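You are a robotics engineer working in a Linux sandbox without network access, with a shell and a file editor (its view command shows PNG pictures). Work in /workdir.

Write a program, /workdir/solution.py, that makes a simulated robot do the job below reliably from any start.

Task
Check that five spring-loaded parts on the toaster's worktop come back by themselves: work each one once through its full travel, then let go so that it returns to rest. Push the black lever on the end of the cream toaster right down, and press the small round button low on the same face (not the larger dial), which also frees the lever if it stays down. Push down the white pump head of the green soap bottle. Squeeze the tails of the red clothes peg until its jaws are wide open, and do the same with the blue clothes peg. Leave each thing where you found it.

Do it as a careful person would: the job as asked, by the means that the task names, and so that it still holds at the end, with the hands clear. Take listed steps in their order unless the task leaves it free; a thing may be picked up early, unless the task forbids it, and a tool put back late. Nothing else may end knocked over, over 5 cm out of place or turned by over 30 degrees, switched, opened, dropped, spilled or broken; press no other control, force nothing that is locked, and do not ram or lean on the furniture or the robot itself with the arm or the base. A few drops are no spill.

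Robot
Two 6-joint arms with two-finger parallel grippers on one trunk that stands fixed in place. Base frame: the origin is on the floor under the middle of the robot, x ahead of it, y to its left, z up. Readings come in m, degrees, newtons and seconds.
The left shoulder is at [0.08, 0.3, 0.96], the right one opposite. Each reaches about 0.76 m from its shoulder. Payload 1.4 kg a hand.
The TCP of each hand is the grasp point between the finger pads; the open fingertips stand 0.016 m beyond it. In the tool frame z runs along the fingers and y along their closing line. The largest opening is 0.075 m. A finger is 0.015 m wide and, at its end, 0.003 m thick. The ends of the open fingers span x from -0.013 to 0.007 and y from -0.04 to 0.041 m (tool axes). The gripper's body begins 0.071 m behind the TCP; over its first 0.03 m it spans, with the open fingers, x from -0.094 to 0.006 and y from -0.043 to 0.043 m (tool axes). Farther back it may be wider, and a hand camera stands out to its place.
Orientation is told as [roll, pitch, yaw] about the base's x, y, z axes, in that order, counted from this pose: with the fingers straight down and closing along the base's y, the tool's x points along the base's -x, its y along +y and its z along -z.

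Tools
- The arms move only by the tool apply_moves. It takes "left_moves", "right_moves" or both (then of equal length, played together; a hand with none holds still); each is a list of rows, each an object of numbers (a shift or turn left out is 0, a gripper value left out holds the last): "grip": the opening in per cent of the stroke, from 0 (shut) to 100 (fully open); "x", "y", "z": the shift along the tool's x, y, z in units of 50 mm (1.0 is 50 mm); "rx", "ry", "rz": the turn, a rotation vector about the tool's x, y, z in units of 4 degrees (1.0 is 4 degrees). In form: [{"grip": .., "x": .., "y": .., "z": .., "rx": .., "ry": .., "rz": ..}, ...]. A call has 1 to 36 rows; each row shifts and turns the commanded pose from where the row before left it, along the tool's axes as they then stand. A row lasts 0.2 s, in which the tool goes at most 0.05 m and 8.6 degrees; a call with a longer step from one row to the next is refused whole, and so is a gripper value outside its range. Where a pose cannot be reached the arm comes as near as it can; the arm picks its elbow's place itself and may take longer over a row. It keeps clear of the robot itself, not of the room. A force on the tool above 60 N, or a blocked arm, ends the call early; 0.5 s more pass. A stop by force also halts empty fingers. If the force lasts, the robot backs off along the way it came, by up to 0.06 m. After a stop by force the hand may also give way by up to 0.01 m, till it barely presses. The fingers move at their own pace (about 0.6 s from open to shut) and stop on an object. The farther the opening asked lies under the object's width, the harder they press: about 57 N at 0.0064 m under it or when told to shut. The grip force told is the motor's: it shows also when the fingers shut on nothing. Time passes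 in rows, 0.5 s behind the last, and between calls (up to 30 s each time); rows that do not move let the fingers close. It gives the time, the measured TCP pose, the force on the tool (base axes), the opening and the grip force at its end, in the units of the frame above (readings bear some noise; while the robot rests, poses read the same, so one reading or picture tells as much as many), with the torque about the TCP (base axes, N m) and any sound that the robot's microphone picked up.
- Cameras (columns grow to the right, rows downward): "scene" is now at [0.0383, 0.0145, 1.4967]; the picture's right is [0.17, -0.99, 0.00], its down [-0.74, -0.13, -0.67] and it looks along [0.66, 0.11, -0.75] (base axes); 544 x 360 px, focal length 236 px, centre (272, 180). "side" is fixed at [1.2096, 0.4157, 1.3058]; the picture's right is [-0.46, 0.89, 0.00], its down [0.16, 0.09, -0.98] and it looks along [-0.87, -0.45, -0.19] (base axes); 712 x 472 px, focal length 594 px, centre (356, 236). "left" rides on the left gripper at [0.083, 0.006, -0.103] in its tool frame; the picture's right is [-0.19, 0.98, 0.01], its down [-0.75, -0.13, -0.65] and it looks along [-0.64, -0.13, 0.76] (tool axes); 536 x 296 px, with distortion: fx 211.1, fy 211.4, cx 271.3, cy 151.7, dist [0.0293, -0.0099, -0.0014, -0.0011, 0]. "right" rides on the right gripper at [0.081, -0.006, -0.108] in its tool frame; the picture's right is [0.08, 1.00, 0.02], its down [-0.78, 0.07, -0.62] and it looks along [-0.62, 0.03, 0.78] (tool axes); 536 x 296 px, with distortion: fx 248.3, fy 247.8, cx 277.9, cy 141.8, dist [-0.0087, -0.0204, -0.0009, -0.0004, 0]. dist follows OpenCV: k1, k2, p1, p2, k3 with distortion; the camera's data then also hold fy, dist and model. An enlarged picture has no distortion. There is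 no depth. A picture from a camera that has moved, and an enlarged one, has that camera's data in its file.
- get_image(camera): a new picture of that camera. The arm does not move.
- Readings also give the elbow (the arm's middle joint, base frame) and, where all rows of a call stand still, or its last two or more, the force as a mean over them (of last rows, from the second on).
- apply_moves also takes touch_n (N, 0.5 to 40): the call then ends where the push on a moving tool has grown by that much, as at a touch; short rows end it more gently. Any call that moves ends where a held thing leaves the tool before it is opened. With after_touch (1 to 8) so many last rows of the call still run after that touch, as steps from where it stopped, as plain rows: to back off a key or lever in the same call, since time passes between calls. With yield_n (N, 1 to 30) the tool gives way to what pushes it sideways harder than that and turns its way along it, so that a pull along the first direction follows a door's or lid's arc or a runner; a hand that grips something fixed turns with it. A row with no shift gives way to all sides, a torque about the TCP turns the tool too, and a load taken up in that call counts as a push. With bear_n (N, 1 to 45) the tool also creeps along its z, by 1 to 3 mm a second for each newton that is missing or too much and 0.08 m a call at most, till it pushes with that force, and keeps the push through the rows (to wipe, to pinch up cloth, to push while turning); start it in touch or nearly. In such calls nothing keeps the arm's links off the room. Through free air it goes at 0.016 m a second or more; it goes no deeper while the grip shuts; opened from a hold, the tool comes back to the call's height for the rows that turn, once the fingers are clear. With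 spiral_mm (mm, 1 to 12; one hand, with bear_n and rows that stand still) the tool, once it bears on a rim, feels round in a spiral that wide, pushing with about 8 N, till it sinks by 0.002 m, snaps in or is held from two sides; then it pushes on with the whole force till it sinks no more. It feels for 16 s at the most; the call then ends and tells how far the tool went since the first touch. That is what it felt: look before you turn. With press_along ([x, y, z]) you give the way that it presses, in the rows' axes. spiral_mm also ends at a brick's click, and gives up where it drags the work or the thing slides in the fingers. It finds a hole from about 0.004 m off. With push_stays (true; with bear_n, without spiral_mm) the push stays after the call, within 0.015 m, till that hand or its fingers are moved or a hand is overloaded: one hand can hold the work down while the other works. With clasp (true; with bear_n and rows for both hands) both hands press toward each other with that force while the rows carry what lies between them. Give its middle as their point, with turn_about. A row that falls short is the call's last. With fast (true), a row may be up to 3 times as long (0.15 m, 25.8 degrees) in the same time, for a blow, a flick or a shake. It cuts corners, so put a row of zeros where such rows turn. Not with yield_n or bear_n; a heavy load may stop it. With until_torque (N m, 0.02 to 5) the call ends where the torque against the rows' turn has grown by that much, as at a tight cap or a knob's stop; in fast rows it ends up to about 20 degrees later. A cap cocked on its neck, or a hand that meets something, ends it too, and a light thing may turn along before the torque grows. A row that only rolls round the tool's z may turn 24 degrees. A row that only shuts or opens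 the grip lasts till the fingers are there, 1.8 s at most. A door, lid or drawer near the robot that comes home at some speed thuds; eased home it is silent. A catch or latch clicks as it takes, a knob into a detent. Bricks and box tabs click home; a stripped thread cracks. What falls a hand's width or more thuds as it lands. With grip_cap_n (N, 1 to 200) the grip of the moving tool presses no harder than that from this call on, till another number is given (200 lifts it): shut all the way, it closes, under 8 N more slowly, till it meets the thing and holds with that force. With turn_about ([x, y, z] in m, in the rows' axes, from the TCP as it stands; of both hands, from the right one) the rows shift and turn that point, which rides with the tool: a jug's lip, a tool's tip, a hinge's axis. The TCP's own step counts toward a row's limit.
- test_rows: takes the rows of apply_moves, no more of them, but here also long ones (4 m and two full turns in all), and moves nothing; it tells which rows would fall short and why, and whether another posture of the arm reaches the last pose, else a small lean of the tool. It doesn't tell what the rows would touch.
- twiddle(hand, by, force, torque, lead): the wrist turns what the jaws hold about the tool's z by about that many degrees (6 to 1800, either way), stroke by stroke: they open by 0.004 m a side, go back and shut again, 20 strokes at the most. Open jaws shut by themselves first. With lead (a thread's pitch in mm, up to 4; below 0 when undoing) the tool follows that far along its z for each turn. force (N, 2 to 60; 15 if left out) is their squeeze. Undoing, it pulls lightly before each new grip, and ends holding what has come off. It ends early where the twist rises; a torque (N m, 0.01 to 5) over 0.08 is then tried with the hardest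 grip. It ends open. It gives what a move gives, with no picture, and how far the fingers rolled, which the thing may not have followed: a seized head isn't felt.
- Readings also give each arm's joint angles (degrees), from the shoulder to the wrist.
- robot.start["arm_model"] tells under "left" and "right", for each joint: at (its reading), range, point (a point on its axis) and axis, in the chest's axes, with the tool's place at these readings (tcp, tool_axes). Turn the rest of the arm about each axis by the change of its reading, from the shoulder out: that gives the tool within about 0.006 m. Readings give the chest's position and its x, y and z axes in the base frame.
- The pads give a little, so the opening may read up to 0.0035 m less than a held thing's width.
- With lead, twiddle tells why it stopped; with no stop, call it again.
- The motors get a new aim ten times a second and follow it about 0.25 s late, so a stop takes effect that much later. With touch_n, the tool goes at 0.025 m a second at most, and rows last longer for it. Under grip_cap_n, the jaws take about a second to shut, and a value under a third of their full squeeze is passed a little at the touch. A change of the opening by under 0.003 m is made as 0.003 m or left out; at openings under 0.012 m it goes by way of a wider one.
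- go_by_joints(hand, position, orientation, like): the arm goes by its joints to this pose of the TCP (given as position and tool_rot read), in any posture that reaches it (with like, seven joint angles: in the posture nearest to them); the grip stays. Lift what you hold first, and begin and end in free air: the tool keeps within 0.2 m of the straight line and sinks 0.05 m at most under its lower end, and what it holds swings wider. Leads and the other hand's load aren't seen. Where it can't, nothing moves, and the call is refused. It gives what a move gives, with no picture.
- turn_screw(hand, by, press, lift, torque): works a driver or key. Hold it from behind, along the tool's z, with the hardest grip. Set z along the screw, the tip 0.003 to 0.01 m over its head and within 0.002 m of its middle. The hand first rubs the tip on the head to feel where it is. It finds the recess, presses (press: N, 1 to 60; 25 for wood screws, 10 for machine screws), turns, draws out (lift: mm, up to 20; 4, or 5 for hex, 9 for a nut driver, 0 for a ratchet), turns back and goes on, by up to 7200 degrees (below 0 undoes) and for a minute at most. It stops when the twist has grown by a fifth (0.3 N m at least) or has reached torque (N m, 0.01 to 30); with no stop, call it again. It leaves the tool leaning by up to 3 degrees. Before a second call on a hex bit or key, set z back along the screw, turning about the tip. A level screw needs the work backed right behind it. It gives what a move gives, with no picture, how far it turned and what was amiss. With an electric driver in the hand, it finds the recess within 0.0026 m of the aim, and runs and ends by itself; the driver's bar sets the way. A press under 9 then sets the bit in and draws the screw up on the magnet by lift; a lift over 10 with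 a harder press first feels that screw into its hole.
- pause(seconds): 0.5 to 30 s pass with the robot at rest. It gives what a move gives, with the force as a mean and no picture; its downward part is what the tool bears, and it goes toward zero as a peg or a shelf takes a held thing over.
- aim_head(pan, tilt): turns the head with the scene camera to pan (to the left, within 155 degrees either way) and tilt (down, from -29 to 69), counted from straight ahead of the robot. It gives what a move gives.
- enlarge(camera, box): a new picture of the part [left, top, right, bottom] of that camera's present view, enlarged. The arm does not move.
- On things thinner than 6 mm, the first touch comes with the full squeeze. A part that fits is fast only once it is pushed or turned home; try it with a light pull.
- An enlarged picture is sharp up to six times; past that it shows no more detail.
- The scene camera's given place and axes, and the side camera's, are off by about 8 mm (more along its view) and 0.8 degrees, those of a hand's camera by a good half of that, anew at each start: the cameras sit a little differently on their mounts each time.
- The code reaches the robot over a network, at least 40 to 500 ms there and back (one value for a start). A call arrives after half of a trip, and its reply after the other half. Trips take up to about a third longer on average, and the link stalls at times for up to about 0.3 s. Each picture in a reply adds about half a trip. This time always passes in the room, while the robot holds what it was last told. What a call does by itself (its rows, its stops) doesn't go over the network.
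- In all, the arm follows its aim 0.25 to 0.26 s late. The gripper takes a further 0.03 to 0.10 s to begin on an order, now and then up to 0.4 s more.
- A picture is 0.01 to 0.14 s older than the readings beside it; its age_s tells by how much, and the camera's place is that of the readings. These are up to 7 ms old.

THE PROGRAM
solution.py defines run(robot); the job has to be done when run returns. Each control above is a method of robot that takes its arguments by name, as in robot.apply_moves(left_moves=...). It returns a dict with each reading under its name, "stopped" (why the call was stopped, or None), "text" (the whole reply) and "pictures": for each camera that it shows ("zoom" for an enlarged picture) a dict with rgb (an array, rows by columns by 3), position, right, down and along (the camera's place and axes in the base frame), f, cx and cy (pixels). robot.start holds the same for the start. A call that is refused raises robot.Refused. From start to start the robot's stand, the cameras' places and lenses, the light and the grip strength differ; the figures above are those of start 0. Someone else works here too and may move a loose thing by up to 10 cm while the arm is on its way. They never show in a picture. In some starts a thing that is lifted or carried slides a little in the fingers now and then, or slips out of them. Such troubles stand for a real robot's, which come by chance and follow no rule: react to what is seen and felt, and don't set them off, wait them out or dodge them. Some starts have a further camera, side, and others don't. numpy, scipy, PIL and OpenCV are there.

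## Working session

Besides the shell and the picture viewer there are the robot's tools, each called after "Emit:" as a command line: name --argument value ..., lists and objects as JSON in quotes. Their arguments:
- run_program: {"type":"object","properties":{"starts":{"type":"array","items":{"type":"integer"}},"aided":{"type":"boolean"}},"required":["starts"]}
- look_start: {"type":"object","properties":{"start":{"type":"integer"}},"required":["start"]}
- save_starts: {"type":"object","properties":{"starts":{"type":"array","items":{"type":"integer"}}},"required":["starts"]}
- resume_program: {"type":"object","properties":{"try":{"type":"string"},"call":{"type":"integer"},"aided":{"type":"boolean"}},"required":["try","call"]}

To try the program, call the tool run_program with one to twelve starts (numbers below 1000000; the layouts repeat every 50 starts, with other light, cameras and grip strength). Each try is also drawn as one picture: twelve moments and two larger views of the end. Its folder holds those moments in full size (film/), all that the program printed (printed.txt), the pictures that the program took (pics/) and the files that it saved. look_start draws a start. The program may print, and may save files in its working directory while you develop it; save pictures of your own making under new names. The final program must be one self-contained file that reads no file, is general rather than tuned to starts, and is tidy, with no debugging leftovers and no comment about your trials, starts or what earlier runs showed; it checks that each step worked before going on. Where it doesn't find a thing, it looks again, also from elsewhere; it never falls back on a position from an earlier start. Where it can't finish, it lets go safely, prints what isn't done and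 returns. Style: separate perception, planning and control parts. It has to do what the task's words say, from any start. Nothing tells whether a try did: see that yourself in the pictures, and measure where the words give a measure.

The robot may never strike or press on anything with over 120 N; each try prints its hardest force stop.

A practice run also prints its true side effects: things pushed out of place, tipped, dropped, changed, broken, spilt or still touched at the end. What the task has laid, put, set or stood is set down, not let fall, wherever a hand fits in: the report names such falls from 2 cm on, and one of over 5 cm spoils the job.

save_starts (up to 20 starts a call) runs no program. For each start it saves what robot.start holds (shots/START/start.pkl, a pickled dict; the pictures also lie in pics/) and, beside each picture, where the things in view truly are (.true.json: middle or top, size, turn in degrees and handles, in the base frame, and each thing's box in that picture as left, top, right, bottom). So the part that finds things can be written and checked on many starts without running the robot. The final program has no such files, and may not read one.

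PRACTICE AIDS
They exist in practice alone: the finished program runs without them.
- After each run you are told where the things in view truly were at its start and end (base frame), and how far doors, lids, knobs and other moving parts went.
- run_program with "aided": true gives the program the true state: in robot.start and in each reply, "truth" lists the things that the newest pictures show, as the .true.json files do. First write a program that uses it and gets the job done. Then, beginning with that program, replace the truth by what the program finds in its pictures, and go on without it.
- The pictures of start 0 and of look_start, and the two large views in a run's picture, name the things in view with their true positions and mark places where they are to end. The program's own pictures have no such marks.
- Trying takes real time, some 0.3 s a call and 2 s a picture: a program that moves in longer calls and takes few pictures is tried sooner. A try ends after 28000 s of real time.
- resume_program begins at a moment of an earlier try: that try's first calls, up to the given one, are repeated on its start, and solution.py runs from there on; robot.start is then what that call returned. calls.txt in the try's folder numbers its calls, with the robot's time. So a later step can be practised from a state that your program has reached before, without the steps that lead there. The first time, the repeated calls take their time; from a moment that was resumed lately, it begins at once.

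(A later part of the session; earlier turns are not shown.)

```bash
cd /workdir; ls runs runs/002_start0 runs/002_start0/pics; cat runs/002_start0/calls.txt; grep -v -E '^(right_|chest|\[\{)' runs/002_start0/printed.txt | cut -c1-700 | head -70
```

```text
runs:
002_start0

runs/002_start0:
calls.txt
film
film.png
pics
printed.txt
solution.py

runs/002_start0/pics:
000_left.json
000_left.png
000_right.json
000_right.png
000_scene.json
000_scene.png
000_side.json
000_side.png
001_zoom.json
001_zoom.png
002_zoom.json
002_zoom.png
003_zoom.json
003_zoom.png
004_zoom.json
004_zoom.png
005_zoom.json
005_zoom.png
006_zoom.json
006_zoom.png
007_zoom.json
007_zoom.png
008_zoom.json
008_zoom.png
009_zoom.json
009_zoom.png
010_zoom.json
010_zoom.png
015_left.json
015_left.png
1 0.1 s enlarge
2 0.5 s enlarge
3 0.8 s enlarge
4 1.2 s enlarge
5 1.6 s enlarge
6 1.9 s enlarge
7 2.2 s enlarge
8 2.6 s enlarge
9 3.0 s enlarge
10 3.3 s enlarge
11 4.8 s apply_moves
12 6.1 s aim_head
13 6.3 s test_rows
14 6.5 s get_image
15 7.9 s pause
{'position': array([0.0383, 0.0145, 1.4967]), 'right': array([ 0.1697, -0.9855,  0.    ]), 'down': array([-0.7353, -0.1266, -0.6658]), 'along': array([ 0.6561,  0.113 , -0.7462]), 'f': 848.5, 'cx': -37.6, 'cy': 284.4, 'age_s': 0.032, 'rgb': (360, 544, 3)}
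3.60 times; it has an f, cx and cy of its own
['stopped', 'text', '3.60 times; it has an f, cx and cy of its own', 'truth', 'pictures']
{'position': array([0.0383, 0.0145, 1.4967]), 'right': array([ 0.1697, -0.9855,  0.    ]), 'down': array([-0.7353, -0.1266, -0.6658]), 'along': array([ 0.6561,  0.113 , -0.7462]), 'f': 1414.2, 'cx': -244.0, 'cy': 354.0, 'age_s': 0.039, 'rgb': (360, 544, 3)}
6.00 times; it has an f, cx and cy of its own
['stopped', 'text', '6.00 times; it has an f, cx and cy of its own', 'truth', 'pictures']
{'position': array([0.0383, 0.0145, 1.4967]), 'right': array([ 0.1697, -0.9855,  0.    ]), 'down': array([-0.7353, -0.1266, -0.6658]), 'along': array([ 0.6561,  0.113 , -0.7462]), 'f': 1414.2, 'cx': 320.0, 'cy': 462.0, 'age_s': 0.023, 'rgb': (360, 544, 3)}
6.00 times; it has an f, cx and cy of its own
['stopped', 'text', '6.00 times; it has an f, cx and cy of its own', 'truth', 'pictures']
{'position': array([0.0383, 0.0145, 1.4967]), 'right': array([ 0.1697, -0.9855,  0.    ]), 'down': array([-0.7353, -0.1266, -0.6658]), 'along': array([ 0.6561,  0.113 , -0.7462]), 'f': 1697.0, 'cx': -70.0, 'cy': 151.2, 'age_s': 0.037, 'rgb': (360, 544, 3)}
7.20 times; it has an f, cx and cy of its own
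['stopped', 'text', '7.20 times; it has an f, cx and cy of its own', 'truth', 'pictures']
{'position': array([0.0383, 0.0145, 1.4967]), 'right': array([ 0.1697, -0.9855,  0.    ]), 'down': array([-0.7353, -0.1266, -0.6658]), 'along': array([ 0.6561,  0.113 , -0.7462]), 'f': 848.5, 'cx': 549.2, 'cy': 104.4, 'age_s': 0.035, 'rgb': (360, 544, 3)}
3.60 times; it has an f, cx and cy of its own
['stopped', 'text', '3.60 times; it has an f, cx and cy of its own', 'truth', 'pictures']
{'position': array([0.0383, 0.0145, 1.4967]), 'right': array([ 0.1697, -0.9855,  0.    ]), 'down': array([-0.7353, -0.1266, -0.6658]), 'along': array([ 0.6561,  0.113 , -0.7462]), 'f': 707.1, 'cx': -157.0, 'cy': 21.0, 'age_s': 0.052, 'rgb': (360, 544, 3)}
3.00 times; it has an f, cx and cy of its own
['stopped', 'text', '3.00 times; it has an f, cx and cy of its own', 'truth', 'pictures']
{'position': array([0.0383, 0.0145, 1.4967]), 'right': array([ 0.1697, -0.9855,  0.    ]), 'down': array([-0.7353, -0.1266, -0.6658]), 'along': array([ 0.6561,  0.113 , -0.7462]), 'f': 848.5, 'cx': 99.2, 'cy': 288.0, 'age_s': 0.049, 'rgb': (360, 544, 3)}
{'position': array([1.2096, 0.4157, 1.3058]), 'right': array([-0.4619,  0.8869,  0.    ]), 'down': array([ 0.1643,  0.0856, -0.9827]), 'along': array([-0.8716, -0.4539, -0.1852]), 'f': 1558.7, 'cx': -178.9, 'cy': -115.4, 'age_s': 0.027, 'rgb': (472, 712, 3)}
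{'position': array([1.2096, 0.4157, 1.3058]), 'right': array([-0.4619,  0.8869,  0.    ]), 'down': array([ 0.1643,  0.0856, -0.9827]), 'along': array([-0.8716, -0.4539, -0.1852]), 'f': 1410.8, 'cx': 560.1, 'cy': -70.2, 'age_s': 0.018, 'rgb': (472, 712, 3)}
{'position': array([0.3167, 0.305 , 0.9882]), 'right': array([ 0.1924,  0.9812, -0.0148]), 'down': array([ 0.739 , -0.135 ,  0.6601]), 'along': array([ 0.6458, -0.138 , -0.751 ]), 'f': 212.1, 'cx': 270.1, 'cy': 149.9, 'age_s': 0.026, 'rgb': (294, 536, 3)}
time_s: 4.8
left_position: [0.4, 0.2969, 1.0093]
left_tool_rot: [-0.5, -1.4, -0.5]
left_ft_force: [3.7, -0.3, 0.5]
left_wrist_torque: [0.05, -0.09, 0.08]
left_finger_gap: 0.0
left_finger_force: 43.5
left_joint angles: [0.3, 24.9, 0.0, 67.1, 86.6, 89.5, -0.2]
left_elbow: [0.1911, 0.2992, 1.1989]
left hand out of reach, approached as far as the arm can: row 3 (row 3: joint 4 at its end (1 is at the shoulder); short by 0.024 m and 0.0 degrees)
left joints allow a turn about the tool's z of: [120.0, -120.0]
head pan, tilt: [9.8, 48.3]
['stopped', 'text', 'time_s', 'left_position', 'left_tool_rot', 'left_ft_force', 'left_wrist_torque', 'left_finger_gap', 'left_finger_force', 'left_joint angles', 'left_elbow', 'left hand out of reach, approached as far as the arm can', 'right_position', 'right_tool_rot', 'right_ft_force', 'right_wrist_torque', 'right_finger_gap', 'right_finger_force', 'right_joint angles', 'right_elbow', "left joints allow a turn about the tool's z of", 'chest position', 'chest axes', 'head pan, tilt', 'truth', 'pictures'] []
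time_s: 6.1
left_position: [0.3999, 0.2965, 1.0092]
left_tool_rot: [-0.4, -1.3, -0.6]
left_ft_force: [-2.3, 0.0, -1.8]
left_wrist_torque: [-0.01, -0.09, -0.02]
left_finger_gap: 0.0
left_finger_force: 44.0
left_joint angles: [0.4, 24.9, 0.0, 67.1, 86.6, 89.6, -0.2]
left_elbow: [0.1911, 0.2992, 1.1989]
head pan, tilt: [0.0, 45.0]
['stopped', 'text', 'time_s', 'left_position', 'left_tool_rot', 'left_ft_force', 'left_wrist_torque', 'left_finger_gap', 'left_finger_force', 'left_joint angles', 'left_elbow', 'right_position', 'right_tool_rot', 'right_ft_force', 'right_wrist_torque', 'right_finger_gap', 'right_finger_force', 'right_joint angles', 'right_elbow', 'chest position', 'chest axes', 'head pan, tilt', 'truth', 'pictures'] []
{'stopped': None, 'text': 'left hand would fall short: row 1, 2 (row 1: joint 4 at its end (1 is at the shoulder); short by 0.246 m and 0.0 degrees; no clear posture reaches the last pose from here)', 'left hand would fall short': 'row 1, 2 (row 1: joint 4 at its end (1 is at the shoulder); short by 0.246 m and 0.0 degrees; no clear posture reaches the last pose from here)', 'truth': [{'name': 'toaster lever', 'centre': [0.712, -0.245, 1.036], 'handles': [[0.633, -0.157, 1.073]], 'moves': 'slides', 'axis': [0.0, 0.0, -1.0], 'now': -0.0, 'shut_open': [0.0, 0.076]}, {'name': 'toaster cancel button', 'centre': [0.664, -0.146, 0.948], 'handles': [[0.663, -0.145, 0.948]], 'moves': 'slides', 'axis
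taken
['stopped', 'text', 'taken', 'truth', 'pictures'] ['left']
time_s: 7.9
left_position: [0.3999, 0.2965, 1.0092]
left_tool_rot: [-0.4, -1.3, -0.6]
left_ft_force: [-1.6, 0.4, -1.8]
left_mean force: [-1.39, 0.09, -2.57]
left_wrist_torque: [-0.06, -0.13, -0.02]
left_finger_gap: 0.0
left_finger_force: 43.5
left_joint angles: [0.4, 24.9, 0.0, 67.1, 86.6, 89.6, -0.2]
left_elbow: [0.1911, 0.2992, 1.1989]
head pan, tilt: [0.0, 45.0]
['stopped', 'text', 'time_s', 'left_position', 'left_tool_rot', 'left_ft_force', 'left_mean force', 'left_wrist_torque', 'left_finger_gap', 'left_finger_force', 'left_joint angles', 'left_elbow', 'right_position', 'right_tool_rot', 'right_ft_force', 'right_mean force', 'right_wrist_torque', 'right_finger_gap', 'right_finger_force', 'right_joint angles', 'right_elbow', 'chest position', 'chest axes', 'head pan, tilt', 'truth', 'pictures'] []
['Refused', 'start']
```

```bash
cd /workdir; cat > tmp/mont.py <<'E'
import sys
from PIL import Image, ImageDraw
def mont(files,out,cols=3,scale=1.0,labels=None):
    ims=[Image.open(f).convert('RGB') if isinstance(f,str) else Image.fromarray(f) for f in files]
    if scale!=1: ims=[i.resize((int(i.width*scale),int(i.height*scale)),Image.LANCZOS) for i in ims]
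    w=max(i.width for i in ims);h=max(i.height for i in ims)
    rows=(len(ims)+cols-1)//cols
    M=Image.new('RGB',(w*cols,h*rows))
    d=ImageDraw.Draw(M)
    for k,i in enumerate(ims):
        M.paste(i,(k%cols*w,k//cols*h))
        lab=labels[k] if labels else (files[k].split('/')[-1] if isinstance(files[k],str) else str(k))
        d.text((k%cols*w+3,k//cols*h+2),lab,fill=(255,255,0),stroke_width=1,stroke_fill=(0,0,0))
    M.save(out)
if __name__=='__main__':
    mont(sys.argv[4:],sys.argv[1],int(sys.argv[2]),float(sys.argv[3]))
E
P=runs/002_start0/pics; python3 tmp/mont.py tmp/a.png 3 1 $P/00[1-6]_zoom.png;  python3 tmp/mont.py tmp/b.png 2 1 $P/00[89]_zoom.png $P/010_zoom.png $P/015_left.png
```

```text
(no output)
```

View /workdir/tmp/a.png

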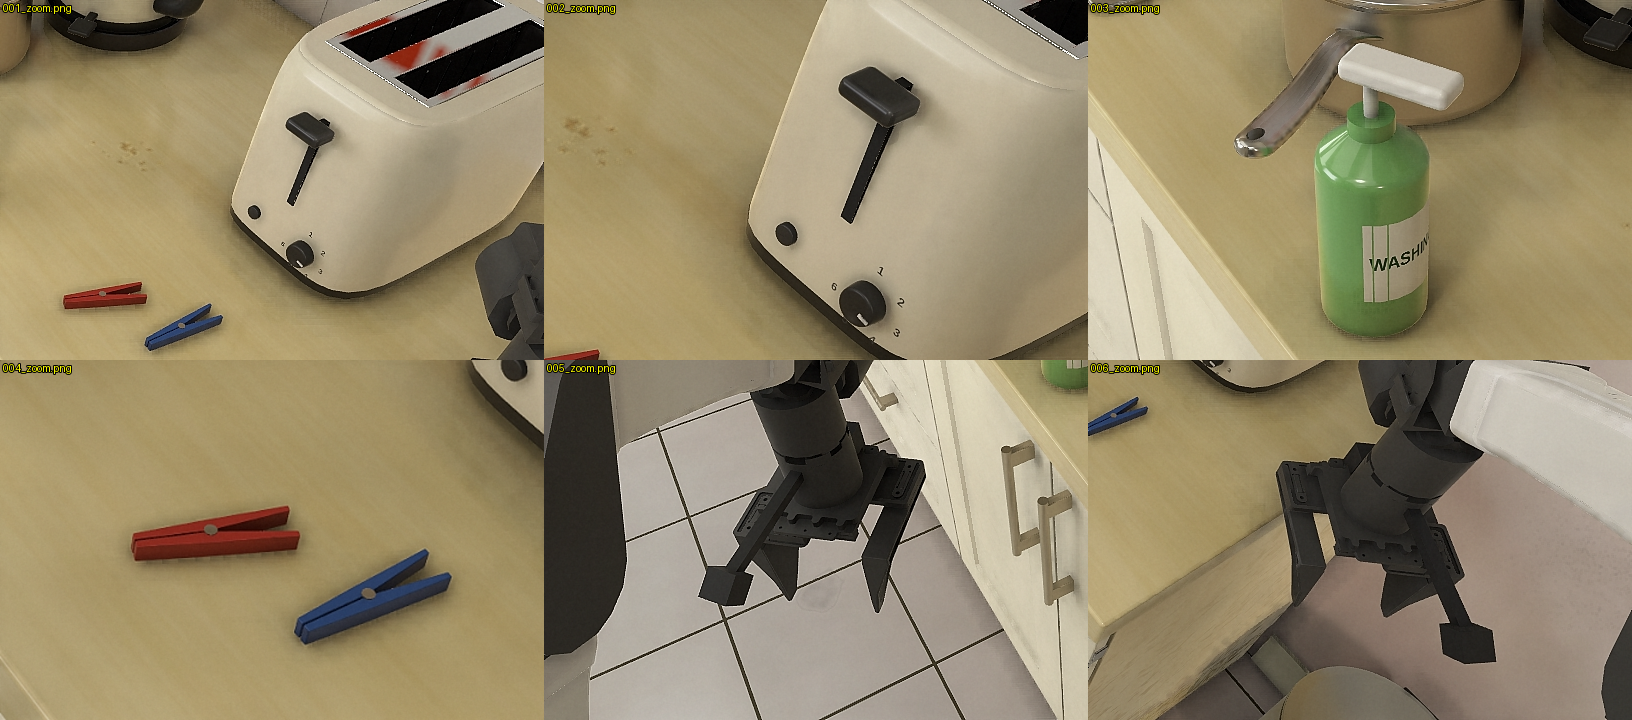

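View /workdir/tmp/b.png

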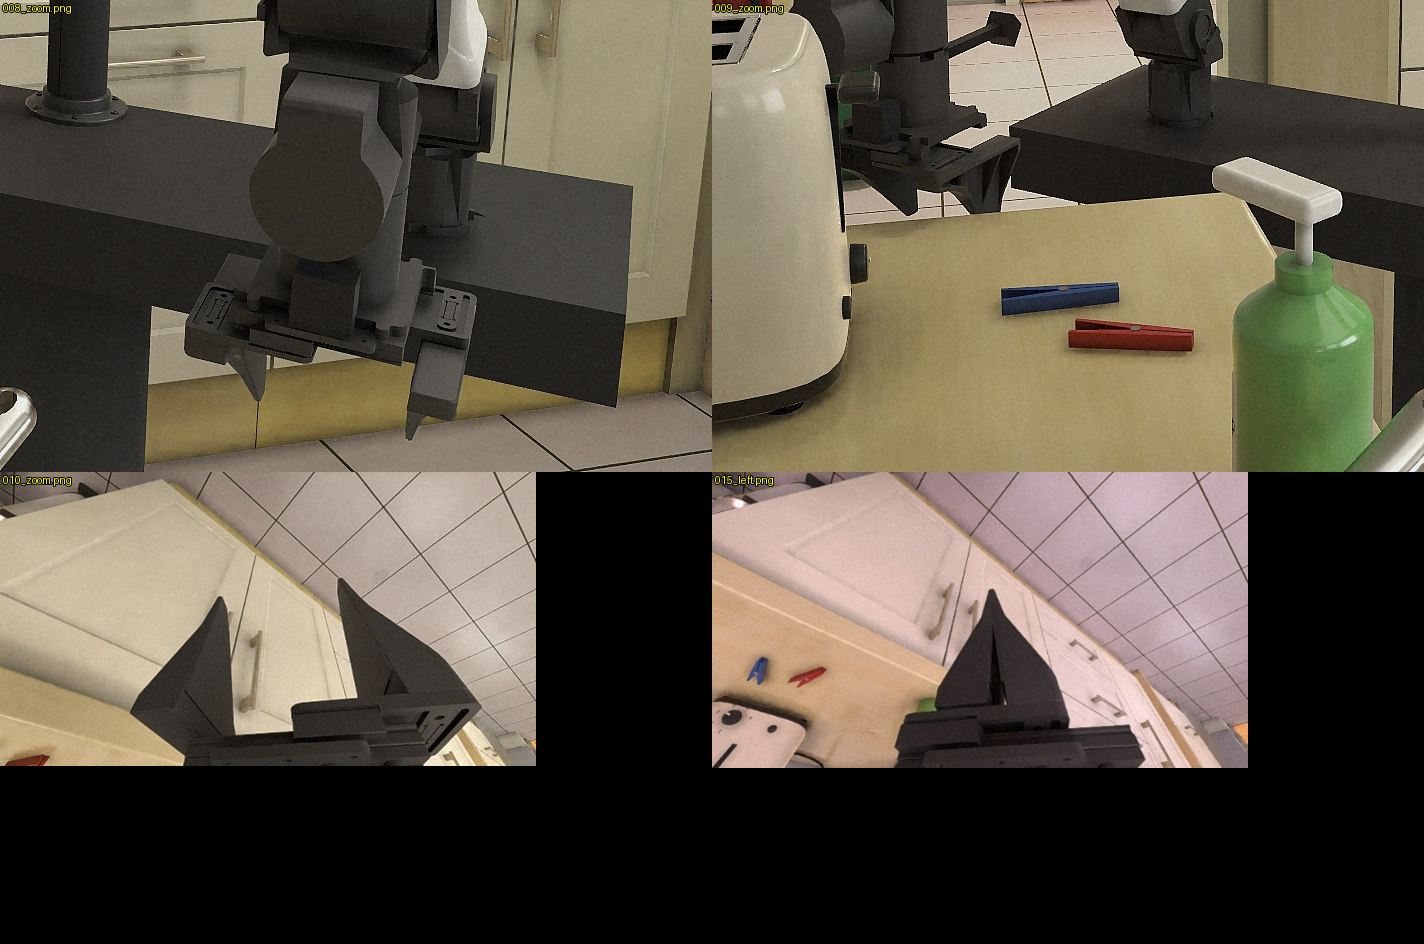

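```bash
cd /workdir; mkdir -p dev; cat > dev/kin.py <<'E'
import numpy as np
from scipy.spatial.transform import Rotation as Rot

UP = np.array([0.0, 0.0, 1.0])
FINGERS_DOWN = np.diag([-1.0, 1.0, -1.0])
TIP = np.array([0.0, 0.0, 0.016])

def unit(v):
    v = np.asarray(v, float)
    return v / np.linalg.norm(v, axis=-1, keepdims=True)

def rotation(vector):
    angle = float(np.linalg.norm(vector))
    if angle < 1e-12:
        return np.eye(3)
    x, y, z = np.asarray(vector) / angle
    k = np.array([[0, -z, y], [z, 0, -x], [-y, x, 0]])
    return np.eye(3) + np.sin(angle) * k + (1 - np.cos(angle)) * k @ k

def rotvec(m):
    return Rot.from_matrix(m).as_rotvec()

def tool_axes(heading, lean, roll=0.0):
    h, l, r = np.radians([heading, lean, roll])
    return rotation([0, 0, h]) @ rotation([0, -l, 0]) @ FINGERS_DOWN @ rotation([0, 0, r])

def read_axes(rpy):
    return Rot.from_euler('xyz', rpy, degrees=True).as_matrix() @ FINGERS_DOWN

class Kin:
    def __init__(self, start, side):
        m = start['arm_model'][side]
        self.used = [i for i, a in enumerate(m['axis']) if any(a)]
        C = np.array(start['chest axes']).T; c = np.array(start['chest position'])
        self.q0 = np.radians(m['at'])[self.used]
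        self.lim = np.radians(m['range'])[self.used]
        self.pts = np.array(m['point'])[self.used] @ C.T + c
        self.axes = unit(np.array(m['axis'])[self.used] @ C.T)
        self.tcp = C @ m['tcp'] + c
        self.R0 = Rot.from_matrix(C @ np.array(m['tool_axes']).T).as_matrix()
    def fk(self, q):
        R, t = np.eye(3), np.zeros(3)
        P, A = [], []
        for p, a, d in zip(self.pts, self.axes, q - self.q0):
            P.append(R @ p + t); A.append(R @ a)
            R = R @ rotation(a * d)
            t = P[-1] - R @ p
        return R @ self.tcp + t, R @ self.R0, np.array(P), np.array(A)
    def jac(self, q, off=np.zeros(3)):
        p, R, P, A = self.fk(q)
        return np.vstack([np.cross(A, p + R @ off - P).T, A.T])
    def ik(self, pos, R, q=None):
        q = self.q0.copy() if q is None else q.copy()
        W = np.array([1, 1, 1, .25, .25, .25])
        for _ in range(40):
            p, Rc, P, A = self.fk(q)
            e = np.r_[pos - p, rotvec(R @ Rc.T)] * W
            if np.linalg.norm(e) < 2e-4:
                return q
            J = np.vstack([np.cross(A, p - P).T, A.T]) * W[:, None]
            dq = np.linalg.solve(J.T @ J + 1e-4 * np.eye(6), J.T @ e)
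            q = np.clip(q + dq * min(1, 0.5 / np.abs(dq).max()), self.lim[:, 0], self.lim[:, 1])
        return None
E
cat > tmp/t.py <<'E'
import sys,pickle; sys.path.insert(0,'dev')
from kin import *
np.set_printoptions(precision=3,suppress=True,linewidth=200)
d=pickle.load(open('shots/0/start.pkl','rb'))
K={s:Kin(d,s) for s in('left','right')}
print(K['left'].R0, read_axes(d['left_tool_rot']))
print(K['left'].fk(np.radians([0.3, 24.9, 67.1, 86.6, 89.5, -0.2]))[:2])
for nm,p in [('lever top',[0.633, -0.157, 1.1]),('lever bot',[0.633, -0.157, 1.0]),('button',[0.663, -0.145, 0.948]),('pump',[0.68, 0.15, 1.1]),('peg',[0.575,-0.05,0.912])]:
  for s in K:
    print(nm,s)
    for h in (-70,-48,-25,0,25):
        out=[]
        for l in range(0,91,10):
            R=tool_axes(h,l); q=K[s].ik(np.array(p)-R@TIP,R)
            if q is not None: out.append((l,np.degrees(q).round().astype(int).tolist()))
        if out: print('   ',h,out[0],out[-1])
for i in range(20):
    d=pickle.load(open(f'shots/{i}/start.pkl','rb'))
    o=[]
    for s in K:
        R=read_axes(d[s+'_tool_rot']);c=d['pictures'][s]
        o+=[R.T@(c['position']-d[s+'_position']),R.T@c['along'],c['f']]
    if i<10: print(*o)
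E
python3 tmp/t.py
```

```text
[[-1.     0.008  0.01 ]
 [ 0.008  1.    -0.007]
 [-0.01  -0.007 -1.   ]] [[-1.     0.007  0.01 ]
 [ 0.007  1.    -0.007]
 [-0.01  -0.007 -1.   ]]
(array([0.4  , 0.297, 1.009]), array([[-1.   ,  0.009,  0.024],
       [ 0.009,  1.   , -0.009],
       [-0.025, -0.009, -1.   ]]))
lever top left
    -48 (90, [35, 52, 47, -9, 77, 0]) (90, [35, 52, 47, -9, 77, 0])
    -25 (90, [43, 54, 44, -8, 108, 0]) (90, [43, 54, 44, -8, 108, 0])
lever top right
    -48 (90, [32, 44, 61, -15, 170, 0]) (90, [32, 44, 61, -15, 170, 0])
    -25 (70, [26, 35, 54, 31, 137, 23]) (90, [28, 28, 88, -25, 143, 0])
    0 (60, [18, 32, 53, 37, 106, 9]) (90, [20, 17, 102, -29, 110, 0])
    25 (60, [11, 31, 54, 36, 78, -7]) (90, [9, 17, 103, -30, 74, 0])
lever bot left
    -70 (90, [29, 65, 44, -20, 49, 0]) (90, [29, 65, 44, -20, 49, 0])
    -48 (80, [36, 56, 52, -8, 78, -2]) (90, [35, 55, 64, -29, 77, 0])
    -25 (80, [43, 57, 50, -6, 107, 3]) (90, [43, 56, 62, -28, 108, 0])
    0 (90, [49, 75, 24, -10, 139, 0]) (90, [49, 75, 24, -10, 139, 0])
lever bot right
    -48 (80, [31, 51, 54, 27, 165, 41]) (90, [32, 49, 75, -34, 170, 0])
    -25 (50, [22, 50, 35, 55, 124, 35]) (90, [28, 36, 99, -45, 143, 0])
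    0 (50, [17, 36, 61, 34, 103, 11]) (90, [20, 27, 113, -51, 110, 0])
    25 (40, [12, 55, 21, 64, 82, -10]) (90, [9, 27, 114, -51, 74, 0])
button left
    -70 (90, [27, 80, 27, -17, 47, 0]) (90, [27, 80, 27, -17, 47, 0])
    -48 (80, [33, 65, 47, -11, 75, -3]) (90, [33, 65, 58, -32, 75, 0])
    -25 (80, [40, 65, 47, -11, 105, 3]) (90, [40, 65, 58, -32, 105, 0])
button right
    -48 (80, [30, 63, 43, 25, 164, 39]) (90, [31, 62, 63, -35, 169, 0])
    -25 (50, [22, 62, 26, 53, 124, 35]) (90, [28, 48, 91, -49, 143, 0])
    0 (50, [17, 45, 58, 28, 103, 11]) (90, [20, 40, 107, -56, 110, 0])
    25 (50, [12, 45, 59, 27, 80, -8]) (90, [10, 39, 108, -57, 75, 0])
pump left
    -70 (90, [-2, 54, 43, -7, 18, 0]) (90, [-2, 54, 43, -7, 18, 0])
    -48 (70, [4, 50, 28, 38, 49, -18]) (90, [2, 36, 75, -21, 44, 0])
    -25 (70, [10, 35, 57, 19, 76, -5]) (90, [9, 27, 89, -26, 74, 0])
    0 (70, [18, 35, 56, 20, 107, 6]) (90, [19, 27, 88, -25, 109, 0])
    25 (80, [26, 41, 54, 10, 140, 12]) (90, [27, 38, 71, -19, 142, 0])
pump right
peg left
    -70 (50, [27, 55, 48, 36, 59, -31]) (90, [22, 51, 95, -56, 42, 0])
    -48 (40, [32, 59, 35, 47, 80, -12]) (90, [29, 45, 107, -63, 71, 0])
    -25 (40, [36, 58, 37, 45, 97, 8]) (90, [38, 45, 109, -63, 103, 0])
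    0 (50, [41, 54, 50, 35, 120, 29]) (90, [46, 51, 96, -57, 136, 0])
    25 (70, [48, 66, 37, 39, 154, 48]) (90, [51, 64, 69, -42, 166, 0])
peg right
    -25 (40, [33, 59, 32, 64, 123, 51]) (90, [43, 50, 97, -57, 158, 0])
    0 (30, [28, 60, 29, 64, 104, 25]) (90, [37, 41, 117, -68, 127, 0])
    25 (30, [26, 54, 41, 55, 90, 1]) (90, [26, 38, 124, -71, 91, 0])
[ 0.082  0.006 -0.103] [-0.639 -0.128  0.759] 211.1 [ 0.082 -0.006 -0.109] [-0.619  0.03   0.784] 248.3
[ 0.086  0.003 -0.106] [-0.556 -0.111  0.824] 244.1 [ 0.087 -0.008 -0.107] [-0.576  0.074  0.814] 215.1
[ 0.076  0.006 -0.098] [-0.586 -0.123  0.801] 200.3 [ 0.086 -0.013 -0.103] [-0.652  0.085  0.754] 242.5
[ 0.08   0.008 -0.104] [-0.574 -0.097  0.813] 222.3 [ 0.081 -0.013 -0.106] [-0.668  0.104  0.737] 200.3
[ 0.081  0.011 -0.104] [-0.651 -0.124  0.749] 228.3 [ 0.086 -0.013 -0.103] [-0.552  0.08   0.83 ] 224.7
[ 0.087  0.002 -0.107] [-0.657 -0.13   0.743] 251.5 [ 0.08  -0.003 -0.103] [-0.643  0.033  0.765] 220.1
[ 0.088  0.003 -0.106] [-0.541 -0.068  0.838] 197.4 [ 0.08  -0.005 -0.103] [-0.65   0.12   0.751] 232.1
[ 0.075  0.006 -0.103] [-0.613 -0.102  0.784] 208.4 [ 0.083 -0.012 -0.106] [-0.611  0.086  0.787] 224.8
[ 0.081  0.013 -0.104] [-0.664 -0.115  0.739] 243.2 [ 0.084 -0.007 -0.105] [-0.667  0.034  0.744] 240.0
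[ 0.081  0.008 -0.104] [-0.637 -0.109  0.763] 260.9 [ 0.083 -0.01  -0.107] [-0.673 -0.     0.74 ] 243.7
```

```bash
cd /workdir; cat > dev/explib.py <<'E'
import pickle
np.set_printoptions(precision=4,suppress=True,linewidth=200)
class Rec:
    def __init__(s,robot):
        s.r=robot; s.start=robot.start; s.Refused=robot.Refused; s.log=[('start',{},robot.start)]; s.last=robot.start; s.truth={}
        s.note(robot.start)
    def note(s,r):
        for t in r.get('truth',[]): s.truth[t['name']]=t
    def __getattr__(s,n):
        def f(**k):
            r=getattr(s.r,n)(**k); s.log.append((n,k,r)); s.note(r)
            if 'left_position' in r: s.last=r
            return r
        return f
    def save(s): pickle.dump(s.log,open('log.pkl','wb'))
def proj(c,p):
    d=np.array(p)-c['position']; z=d@c['along']
    return np.stack([c['cx']+c['f']*(d@c['right'])/z, c['cy']+c['f']*(d@c['down'])/z],-1)
def zoom(robot,c,cam,p,half):
    u,v=proj(c,p); h,w=c['rgb'].shape[:2]; a=half*w/h
    u=np.clip(u,a,w-a); v=np.clip(v,half,h-half)
    return robot.enlarge(camera=cam,box=[int(u-a),int(v-half),int(u+a),int(v+half)])['pictures']['zoom']
class Arm:
    def __init__(s,robot,side):
        s.robot=robot; s.side=side; s.kin=Kin(robot.start,side); s.sync()
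    def rd(s,k): return np.array(s.robot.last.get(s.side+'_'+k,np.nan))
    def pose(s): return s.rd('position'),read_axes(s.rd('tool_rot'))
    def q(s): return np.radians(s.rd('joint angles'))[s.kin.used]
    def sync(s): s.p,s.R=s.pose()
    def follow(s,poses,hold=2,grip=None,tag='',**kw):
        rows=[]
        for p,R in poses:
            d=s.R.T@(p-s.p)/0.05; w=np.degrees(rotvec(s.R.T@R))/4
            rows.append(dict(zip(('x','y','z','rx','ry','rz'),map(float,np.r_[d,w])))); s.p,s.R=p,R
        rows+=[{} for _ in range(hold)]
        if grip is not None: rows[0]['grip']=grip
        for i in range(0,len(rows),36):
            r=s.robot.apply_moves(**{s.side+'_moves':rows[i:i+36]},**kw)
        p,R=s.pose(); qc=s.kin.ik(s.p,s.R,s.q())
        print(len(s.robot.log)-1,tag,'err mm',((p-s.p)*1e3).round(1),'dq',None if qc is None else np.degrees(s.q()-qc).round(1),'F',s.rd('ft_force'),s.rd('mean force'),'gap',s.rd('finger_gap'),s.rd('finger_force'),r['stopped'],[(k,v) for k,v in r.items() if k not in s.robot.start and 'mean' not in k and 'allow' not in k])
        return r
    def line(s,p,R=None,step=0.02,**kw):
        R=s.R if R is None else R; p=np.array(p,float); w=rotvec(s.R.T@R)
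        n=int(max(1,np.ceil(np.linalg.norm(p-s.p)/step),np.ceil(np.degrees(np.linalg.norm(w))/6)))
        return s.follow([(s.p+(p-s.p)*t,s.R@rotation(w*t)) for t in np.arange(1,n+1)/n],**kw)
    def tip(s,p,R=None,**kw):
        R=s.R if R is None else R
        return s.line(np.array(p)-R@TIP,R,**kw)
E
cat > dev/e1.py <<'E'
def run(robot):
    robot=Rec(robot)
    try: main(robot)
    finally: robot.save()
def main(robot):
    L=Arm(robot,'left');A=Arm(robot,'right')
    sc=robot.start['pictures']['scene']; sd=robot.start['pictures']['side']
    T=robot.truth
    lev=np.array(T['toaster lever']['handles'][0]); n=unit(T['toaster browning dial']['axis'])
    L.line(L.p+[0,0,0.1],tag='L up')
    L.line([0.45,0.3,1.15],tool_axes(0,45),tag='L')
    L.line([0.42,0.15,1.2],tool_axes(-72,90),tag='L side')
    zoom(robot,sd,'side',L.p-L.R[:,2]*.1,90)
    L.line(L.p,grip=0,hold=5)
    zoom(robot,sd,'side',L.p-L.R[:,2]*.1,90)
    zoom(robot,sd,'side',L.p-L.R[:,2]*.02,40)
    L.line(L.p,tool_axes(-72,90,90),tag='L roll')
    zoom(robot,sd,'side',L.p-L.R[:,2]*.1,90)
    zoom(robot,sd,'side',L.p-L.R[:,2]*.02,40)
    L.line(L.p,grip=100,hold=5)
    zoom(robot,sd,'side',L.p-L.R[:,2]*.1,90)
    L.line([0.42,0.33,1.15],tool_axes(0,45),tag='L back')
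    A.line(A.p+[0,0,0.1],tag='up',grip=0)
    R=tool_axes(-20,70)
    A.tip([0.5,-0.2,1.15],tool_axes(0,60),tag='via')
    A.tip(lev-0.08*n+[0,0,0.03],R,tag='pre')
    robot.enlarge(camera='right',box=[0,0,536,296])
    for k in range(3): A.line(A.p,tag='null')
    for k in range(6): A.line(A.p+[0,0,0.002],tag='up2')
    for k in range(6): A.line(A.p-[0,0,0.002],tag='dn2')
    for k in range(6): A.line(A.p+[0,0.002,0],tag='y2')
    for k in range(6): A.line(A.p-[0,0.002,0],tag='-y2')
    A.tip(lev+[0,0,0.04],R,tag='above')
    robot.enlarge(camera='right',box=[0,0,536,296])
    zoom(robot,sc,'scene',lev,40); zoom(robot,sd,'side',lev,60)
E
cat dev/kin.py dev/explib.py dev/e1.py > solution.py
```

```text
(no output)
```

Emit:
run_program --starts '[0]' --aided true

```text
start 0: the program ran to its end; ended at 75 s after 48 calls; force stops 0; side effects: none; picture: runs/003_start0/film.png
truly, at the start (base frame, m): toaster lever middle [0.712, -0.245, 1.036], slid to -0.0 (shut 0.0, open 0.076); toaster cancel button middle [0.664, -0.146, 0.948], slid to -0.0 (shut 0.0, open 0.002); washing-up liquid pump head middle [0.675, 0.133, 1.074], slid to -0.0 (shut 0.0, open 0.016); seventh clothes peg jaw middle [0.559, -0.022, 0.915], turned to -0.0 degrees (shut 0.0, open 16.0); ninth clothes peg jaw middle [0.537, -0.092, 0.915], turned to -0.0 degrees (shut 0.0, open 16.0); toaster browning dial middle [0.617, -0.184, 0.948], turned to 100.0 degrees (shut 0.0, open 250.0); clothes peg middle [0.544, -0.088, 0.915], turned 39.0 degrees; washing-up liquid pump middle [0.68, 0.15, 0.978], turned -18.0 degrees; clothes peg middle [0.568, -0.02, 0.915], turned 20.0 degrees; toaster middle [0.732, -0.269, 1.005], turned -138.0 degrees
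truly, at the end (base frame, m): toaster lever middle [0.712, -0.245, 1.036], slid to -0.0 (shut 0.0, open 0.076); toaster cancel button middle [0.664, -0.146, 0.948], slid to -0.0 (shut 0.0, open 0.002); washing-up liquid pump head middle [0.675, 0.133, 1.074], slid to -0.0 (shut 0.0, open 0.016); seventh clothes peg jaw middle [0.559, -0.022, 0.915], turned to -0.0 degrees (shut 0.0, open 16.0); ninth clothes peg jaw middle [0.537, -0.092, 0.915], turned to -0.0 degrees (shut 0.0, open 16.0); toaster browning dial middle [0.617, -0.184, 0.948], turned to 100.0 degrees (shut 0.0, open 250.0); toaster middle [0.732, -0.269, 1.005], turned -138.0 degrees; clothes peg middle [0.544, -0.088, 0.915], turned 39.0 degrees; clothes peg middle [0.568, -0.02, 0.915], turned 20.0 degrees; washing-up liquid pump middle [0.68, 0.15, 0.978], turned -18.0 degrees; dishwasher isolator switch middle [0.836, -0.415, 1.206], turned to 0.0 degrees (shut 0.0, open 50.0); oven isolator switch middle [0.806, -0.442, 1.206], turned to 0.0 degrees (shut 0.0, open 50.0); fridge isolator switch middle [0.776, -0.468, 1.206], turned to 0.0 degrees (shut 0.0, open 50.0); hood isolator switch middle [0.746, -0.495, 1.206], turned to 0.0 degrees (shut 0.0, open 50.0); toaster plug middle [0.985, -0.297, 1.08], turned -138.0 degrees; kettle switch middle [0.944, 0.039, 0.948], turned to 0.0 degrees (shut 0.0, open 14.0)
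truly, parts that move: toaster lever slides from 0 (shut) to 76 (open) mm: -0 at the start, -0 to -0 on the way, -0 at the end; toaster cancel button slides from 0 (shut) to 2 (open) mm: -0 at the start, -0 to -0 on the way, -0 at the end; washing-up liquid pump head slides from 0 (shut) to 16 (open) mm: -0 at the start, -0 to -0 on the way, -0 at the end; seventh clothes peg jaw turns from 0 (shut) to 16 (open) degrees: -0 at the start, -0 to -0 on the way, -0 at the end; ninth clothes peg jaw turns from 0 (shut) to 16 (open) degrees: -0 at the start, -0 to -0 on the way, -0 at the end; toaster browning dial turns from 0 (shut) to 250 (open) degrees: 100 at the start, 100 to 100 on the way, 100 at the end; hood isolator switch turns from 0 (shut) to 50 (open) degrees: 0 at the start, 0 to 0 on the way, 0 at the end; fridge isolator switch turns from 0 (shut) to 50 (open) degrees: 0 at the start, 0 to 0 on the way, 0 at the end
 [-4.5 -2.9 -3.2] [-4.45 -4.31 -4.09] gap 0.0 43.9 None []
26 up2 err mm [ 0.3 -1.4  4.1] dq [-0.2 -0.4 -0.2 -0.  -0.4 -0.1] F [-4.6 -4.7 -4.6] [-4.94 -5.1  -4.38] gap 0.0 43.9 None []
27 dn2 err mm [ 0.2 -1.9  3. ] dq [-0.3 -0.2 -0.3  0.3 -0.4 -0.1] F [1.4 0.9 1.6] [4.03 3.   3.86] gap 0.0 43.5 None []
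28 dn2 err mm [ 0.1 -1.8  1.2] dq [-0.3 -0.1 -0.3  0.4 -0.4 -0.1] F [2.2 1.3 2.3] [2.98 2.28 2.38] gap 0.0 43.8 None []
29 dn2 err mm [ 0.5 -1.6  2.5] dq [-0.3  0.1 -0.7  0.6 -0.4 -0.1] F [2.3 1.5 1.6] [1.65 1.49 2.12] gap 0.0 43.7 None []
30 dn2 err mm [ 0.7 -1.3 -0.6] dq [-0.3  0.2 -0.4  0.5 -0.4 -0.1] F [2.5 2.8 3.3] [3.73 2.63 2.88] gap 0.0 43.6 None []
31 dn2 err mm [ 1.1 -1.1 -1. ] dq [-0.3  0.3 -0.5  0.5 -0.4 -0.1] F [3.6 2.1 1.9] [4.1  3.26 2.87] gap 0.0 43.3 None []
32 dn2 err mm [ 1.1 -1.4 -6.1] dq [-0.3  0.5  0.2  0.2 -0.4 -0.1] F [4.3 2.1 1.6] [4.46 4.01 3.18] gap 0.0 43.9 None []
33 y2 err mm [ 1.  -2.6 -5.9] dq [-0.4  0.1  0.7 -0.1 -0.6 -0.3] F [-1.1 -1.5 -1.2] [-1.79 -2.57 -2.36] gap 0.0 43.3 None []
34 y2 err mm [ 0.2 -1.9 -4. ] dq [-0.3 -0.2  1.  -0.4 -0.6 -0.3] F [-2.1 -2.8 -3.1] [-3.88 -3.4  -3.38] gap 0.0 43.7 None []
35 y2 err mm [ 0.6 -2.   1.9] dq [-0.3 -0.6  0.5 -0.6 -0.6 -0.4] F [-3.5 -3.9 -3.5] [-5.12 -4.79 -3.74] gap 0.0 44.3 None []
36 y2 err mm [ 0.4 -1.9  2.8] dq [-0.3 -0.6  0.6 -0.7 -0.6 -0.4] F [-3.5 -3.3 -1.4] [-3.49 -3.85 -2.75] gap 0.0 43.7 None []
37 y2 err mm [-0.4 -2.6  1.8] dq [-0.3 -0.9  1.1 -0.8 -0.7 -0.4] F [-4.4 -5.  -2.1] [-6.91 -6.29 -4.49] gap 0.0 43.8 None []
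38 y2 err mm [-0.4 -2.   2.5] dq [-0.2 -0.8  0.8 -0.6 -0.6 -0.3] F [-2.7 -4.1 -2.8] [-4.8  -5.1  -3.31] gap 0.0 44.0 None []
39 -y2 err mm [-0.2 -0.4  2.5] dq [-0.1 -0.4  0.2 -0.3 -0.5 -0.2] F [-2.4 -2.4 -2.2] [-1.55 -1.63 -1.23] gap 0.0 44.1 None []
40 -y2 err mm [0.  0.3 1.4] dq [-0.  -0.1 -0.1 -0.  -0.3  0. ] F [2.2 2.2 3.5] [3.34 2.79 3.09] gap 0.0 43.3 None []
41 -y2 err mm [ 0.   1.4 -0.7] dq [ 0.1  0.3 -0.3  0.3 -0.1  0.1] F [3.2 2.1 1.9] [3.3  3.16 2.33] gap 0.0 43.6 None []
42 -y2 err mm [ 0.5  1.7 -5. ] dq [ 0.1  0.6 -0.   0.2  0.   0.2] F [3.6 3.6 2.5] [5.51 5.77 3.43] gap 0.0 44.2 None []
43 -y2 err mm [ 1.   0.6 -6.9] dq [0.  0.6 0.1 0.  0.  0.2] F [4.6 3.3 2.3] [6.37 5.97 3.69] gap 0.0 43.9 None []
44 -y2 err mm [ 0.3  1.2 -6. ] dq [ 0.1  0.7 -0.   0.4  0.1  0.4] F [5.3 4.2 3.4] [5.14 5.19 3.31] gap 0.0 44.1 None []
45 above err mm [-3.1  0.1  0.2] dq [ 0.2 -0.6  0.9 -0.   0.2  0.4] F [-5.1 -2.3 -3.3] [-6.92 -3.43 -4.11] gap 0.0 43.8 None []
```

```bash
cd /workdir; head -20 runs/003_start0/printed.txt; P=runs/003_start0/pics; ls $P | grep png | tr '\n' ' '; python3 tmp/mont.py tmp/a.png 3 0.75 $P/0[01]*_zoom.png $P/04*_zoom.png
```

```text
1 L up err mm [-1.6  0.  -4.5] dq [-0.   0.2  0.9 -0.4  0.  -0. ] F [ 0.4 -0.4 -1.3] [-2.24 -0.53 -1.9 ] gap 0.075 0.1 None []
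2 L err mm [-0.8 -0.7 -4.5] dq [ 0.1  0.3  0.3  0.4 -0.  -0.1] F [-0.1 -0.3 -0.3] [ 0.07 -0.19 -0.63] gap 0.075 0.1 None []
3 L side err mm [0.1 2.  3.9] dq [-0.3 -0.2 -0.8  1.1  0.3 -0.4] F [-0.7 -0.7 -0.1] [-0.51  0.52  1.39] gap 0.075 0.1 None []
5  err mm [-0.1  1.9  4. ] dq [-0.3 -0.2 -0.7  1.   0.3 -0.4] F [ 0.  -0.6  2.4] [0.32 0.39 2.05] gap 0.0 40.2 None []
8 L roll err mm [ 2.7  1.1 -1.8] dq [-0.2  0.6 -0.3  0.3 -0.   0. ] F [2.5 0.8 1.4] [2.25 0.43 0.9 ] gap 0.0 40.3 None []
11  err mm [ 2.8  1.1 -1.8] dq [-0.2  0.6 -0.4  0.3 -0.  -0.2] F [1.7 0.6 0.5] [ 1.82  0.39 -0.07] gap 0.075 0.0 None []
13 L back err mm [-0.2 -1.6  0.3] dq [ 0.2 -0.5  0.8 -0.6 -0.3 -0.2] F [-2.7 -1.7 -4. ] [-3.62 -1.   -5.57] gap 0.075 0.0 None []
14 up err mm [-0.1 -0.1 -4. ] dq [ 0.   0.6  0.2 -0.1 -0.   0. ] F [-1.  -0.5 -1.2] [-3.5  -0.16 -2.71] gap 0.0 43.3 None []
15 via err mm [ 2.1  1.  -4.1] dq [-0.2  0.7 -0.3  0.3 -0.5  0.2] F [ 2.  -0.1  1.6] [3.17 0.55 2.28] gap 0.0 43.5 None []
16 pre err mm [-0.5 -1.8  1.4] dq [-0.2 -0.2 -0.1  0.5 -0.4 -0.1] F [-5.  -4.8 -2.9] [-6.21 -5.33 -4.33] gap 0.0 43.9 None []
18 null err mm [-0.5 -1.9  1.4] dq [-0.2 -0.2 -0.1  0.5 -0.4 -0.1] F [-5.  -5.  -3.3] [-4.83 -4.66 -3.03] gap 0.0 43.9 None []
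19 null err mm [-0.5 -1.9  1.5] dq [-0.2 -0.2 -0.1  0.5 -0.4 -0.1] F [-4.2 -5.1 -2.6] [-4.76 -4.22 -2.95] gap 0.0 43.8 None []
20 null err mm [-0.5 -1.9  1.5] dq [-0.2 -0.2 -0.1  0.5 -0.4 -0.1] F [-4.5 -4.7 -2.3] [-5.22 -4.71 -2.88] gap 0.0 43.8 None []
21 up2 err mm [ 0.4 -1.4  3.1] dq [-0.3 -0.3 -0.2  0.1 -0.4 -0.1] F [-3.9 -3.9 -2.6] [-4.25 -3.89 -3.55] gap 0.0 43.4 None []
22 up2 err mm [ 0.2 -1.5  1.8] dq [-0.2 -0.3  0.1  0.  -0.4 -0.1] F [-3.6 -3.2 -3. ] [-3.62 -3.54 -3.33] gap 0.0 43.5 None []
23 up2 err mm [ 0.3 -1.5  2.4] dq [-0.3 -0.3 -0.1  0.  -0.4 -0.1] F [-2.5 -2.9 -0.6] [-2.66 -2.31 -1.89] gap 0.0 44.7 None []
24 up2 err mm [ 0.2 -1.7  2.5] dq [-0.3 -0.4  0.2 -0.2 -0.4 -0.1] F [-4.5 -4.1 -3.1] [-6.28 -5.43 -4.83] gap 0.0 44.3 None []
25 up2 err mm [ 0.5 -1.7  3.3] dq [-0.3 -0.5  0.3 -0.5 -0.4 -0.2] F [-4.5 -2.9 -3.2] [-4.45 -4.31 -4.09] gap 0.0 43.9 None []
26 up2 err mm [ 0.3 -1.4  4.1] dq [-0.2 -0.4 -0.2 -0.  -0.4 -0.1] F [-4.6 -4.7 -4.6] [-4.94 -5.1  -4.38] gap 0.0 43.9 None []
27 dn2 err mm [ 0.2 -1.9  3. ] dq [-0.3 -0.2 -0.3  0.3 -0.4 -0.1] F [1.4 0.9 1.6] [4.03 3.   3.86] gap 0.0 43.5 None []
000_left.png 000_right.png 000_scene.png 000_side.png 005_zoom.png 008_zoom.png 009_zoom.png 012_zoom.png 013_zoom.png 015_zoom.png 022_zoom.png 058_zoom.png 059_zoom.png 060_zoom.png Traceback (most recent call last):
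  File "/workdir/tmp/mont.py", line 16, in <module>
    mont(sys.argv[4:],sys.argv[1],int(sys.argv[2]),float(sys.argv[3]))
    ~~~~^^^^^^^^^^^^^^^^^^^^^^^^^^^^^^^^^^^^^^^^^^^^^^^^^^^^^^^^^^^^^^
  File "/workdir/tmp/mont.py", line 4, in mont
    ims=[Image.open(f).convert('RGB') if isinstance(f,str) else Image.fromarray(f) for f in files]
         ~~~~~~~~~~^^^
    fp = builtins.open(filename, "rb")
FileNotFoundError: [Errno 2] No such file or directory: 'runs/003_start0/pics/04*_zoom.png'
```

View /workdir/tmp/a.png

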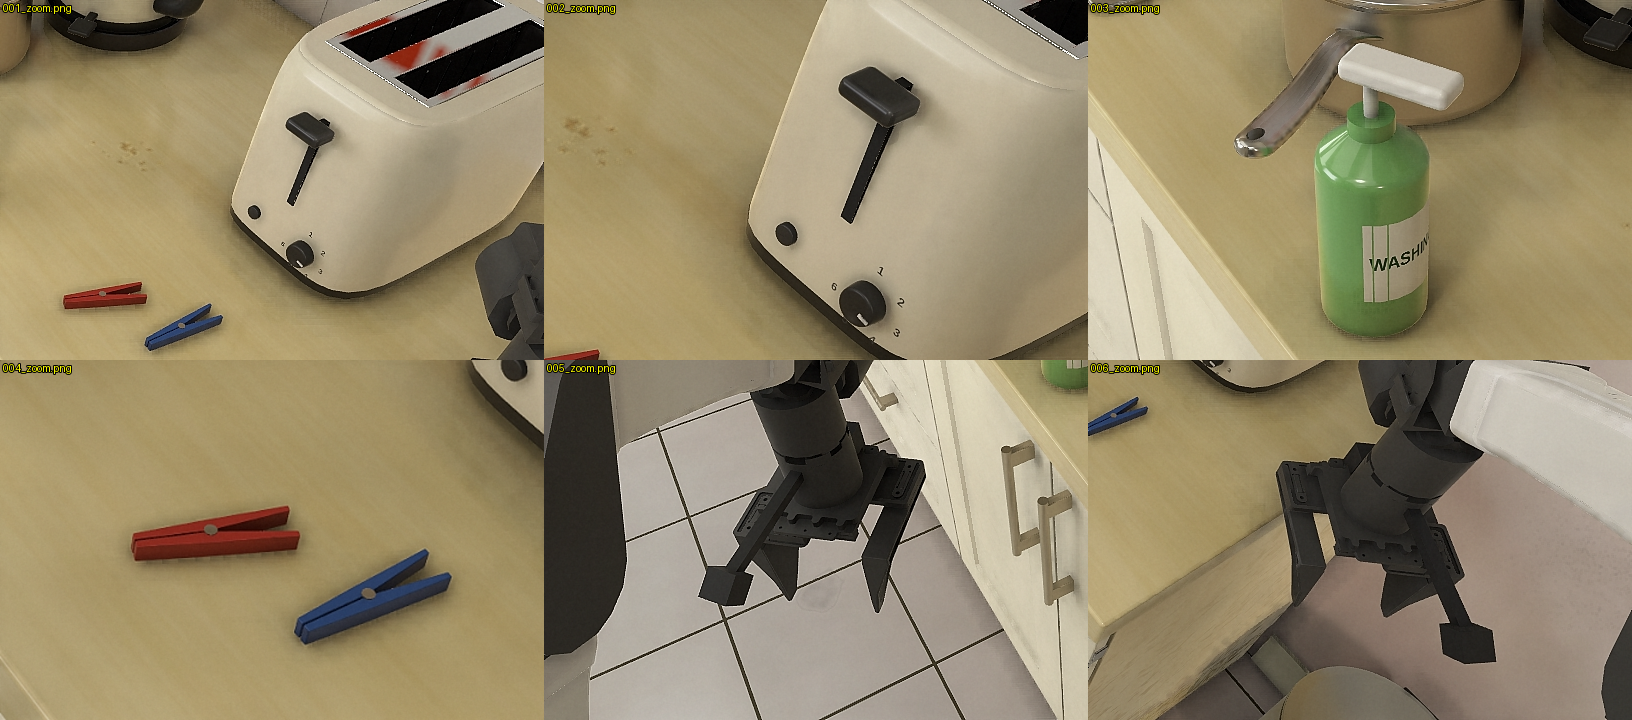

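```bash
cd /workdir; P=runs/003_start0/pics; python3 tmp/mont.py tmp/a.png 3 0.72 $P/00[89]_zoom.png $P/01*_zoom.png $P/0[25]*_zoom.png
```

```text
(no output)
```

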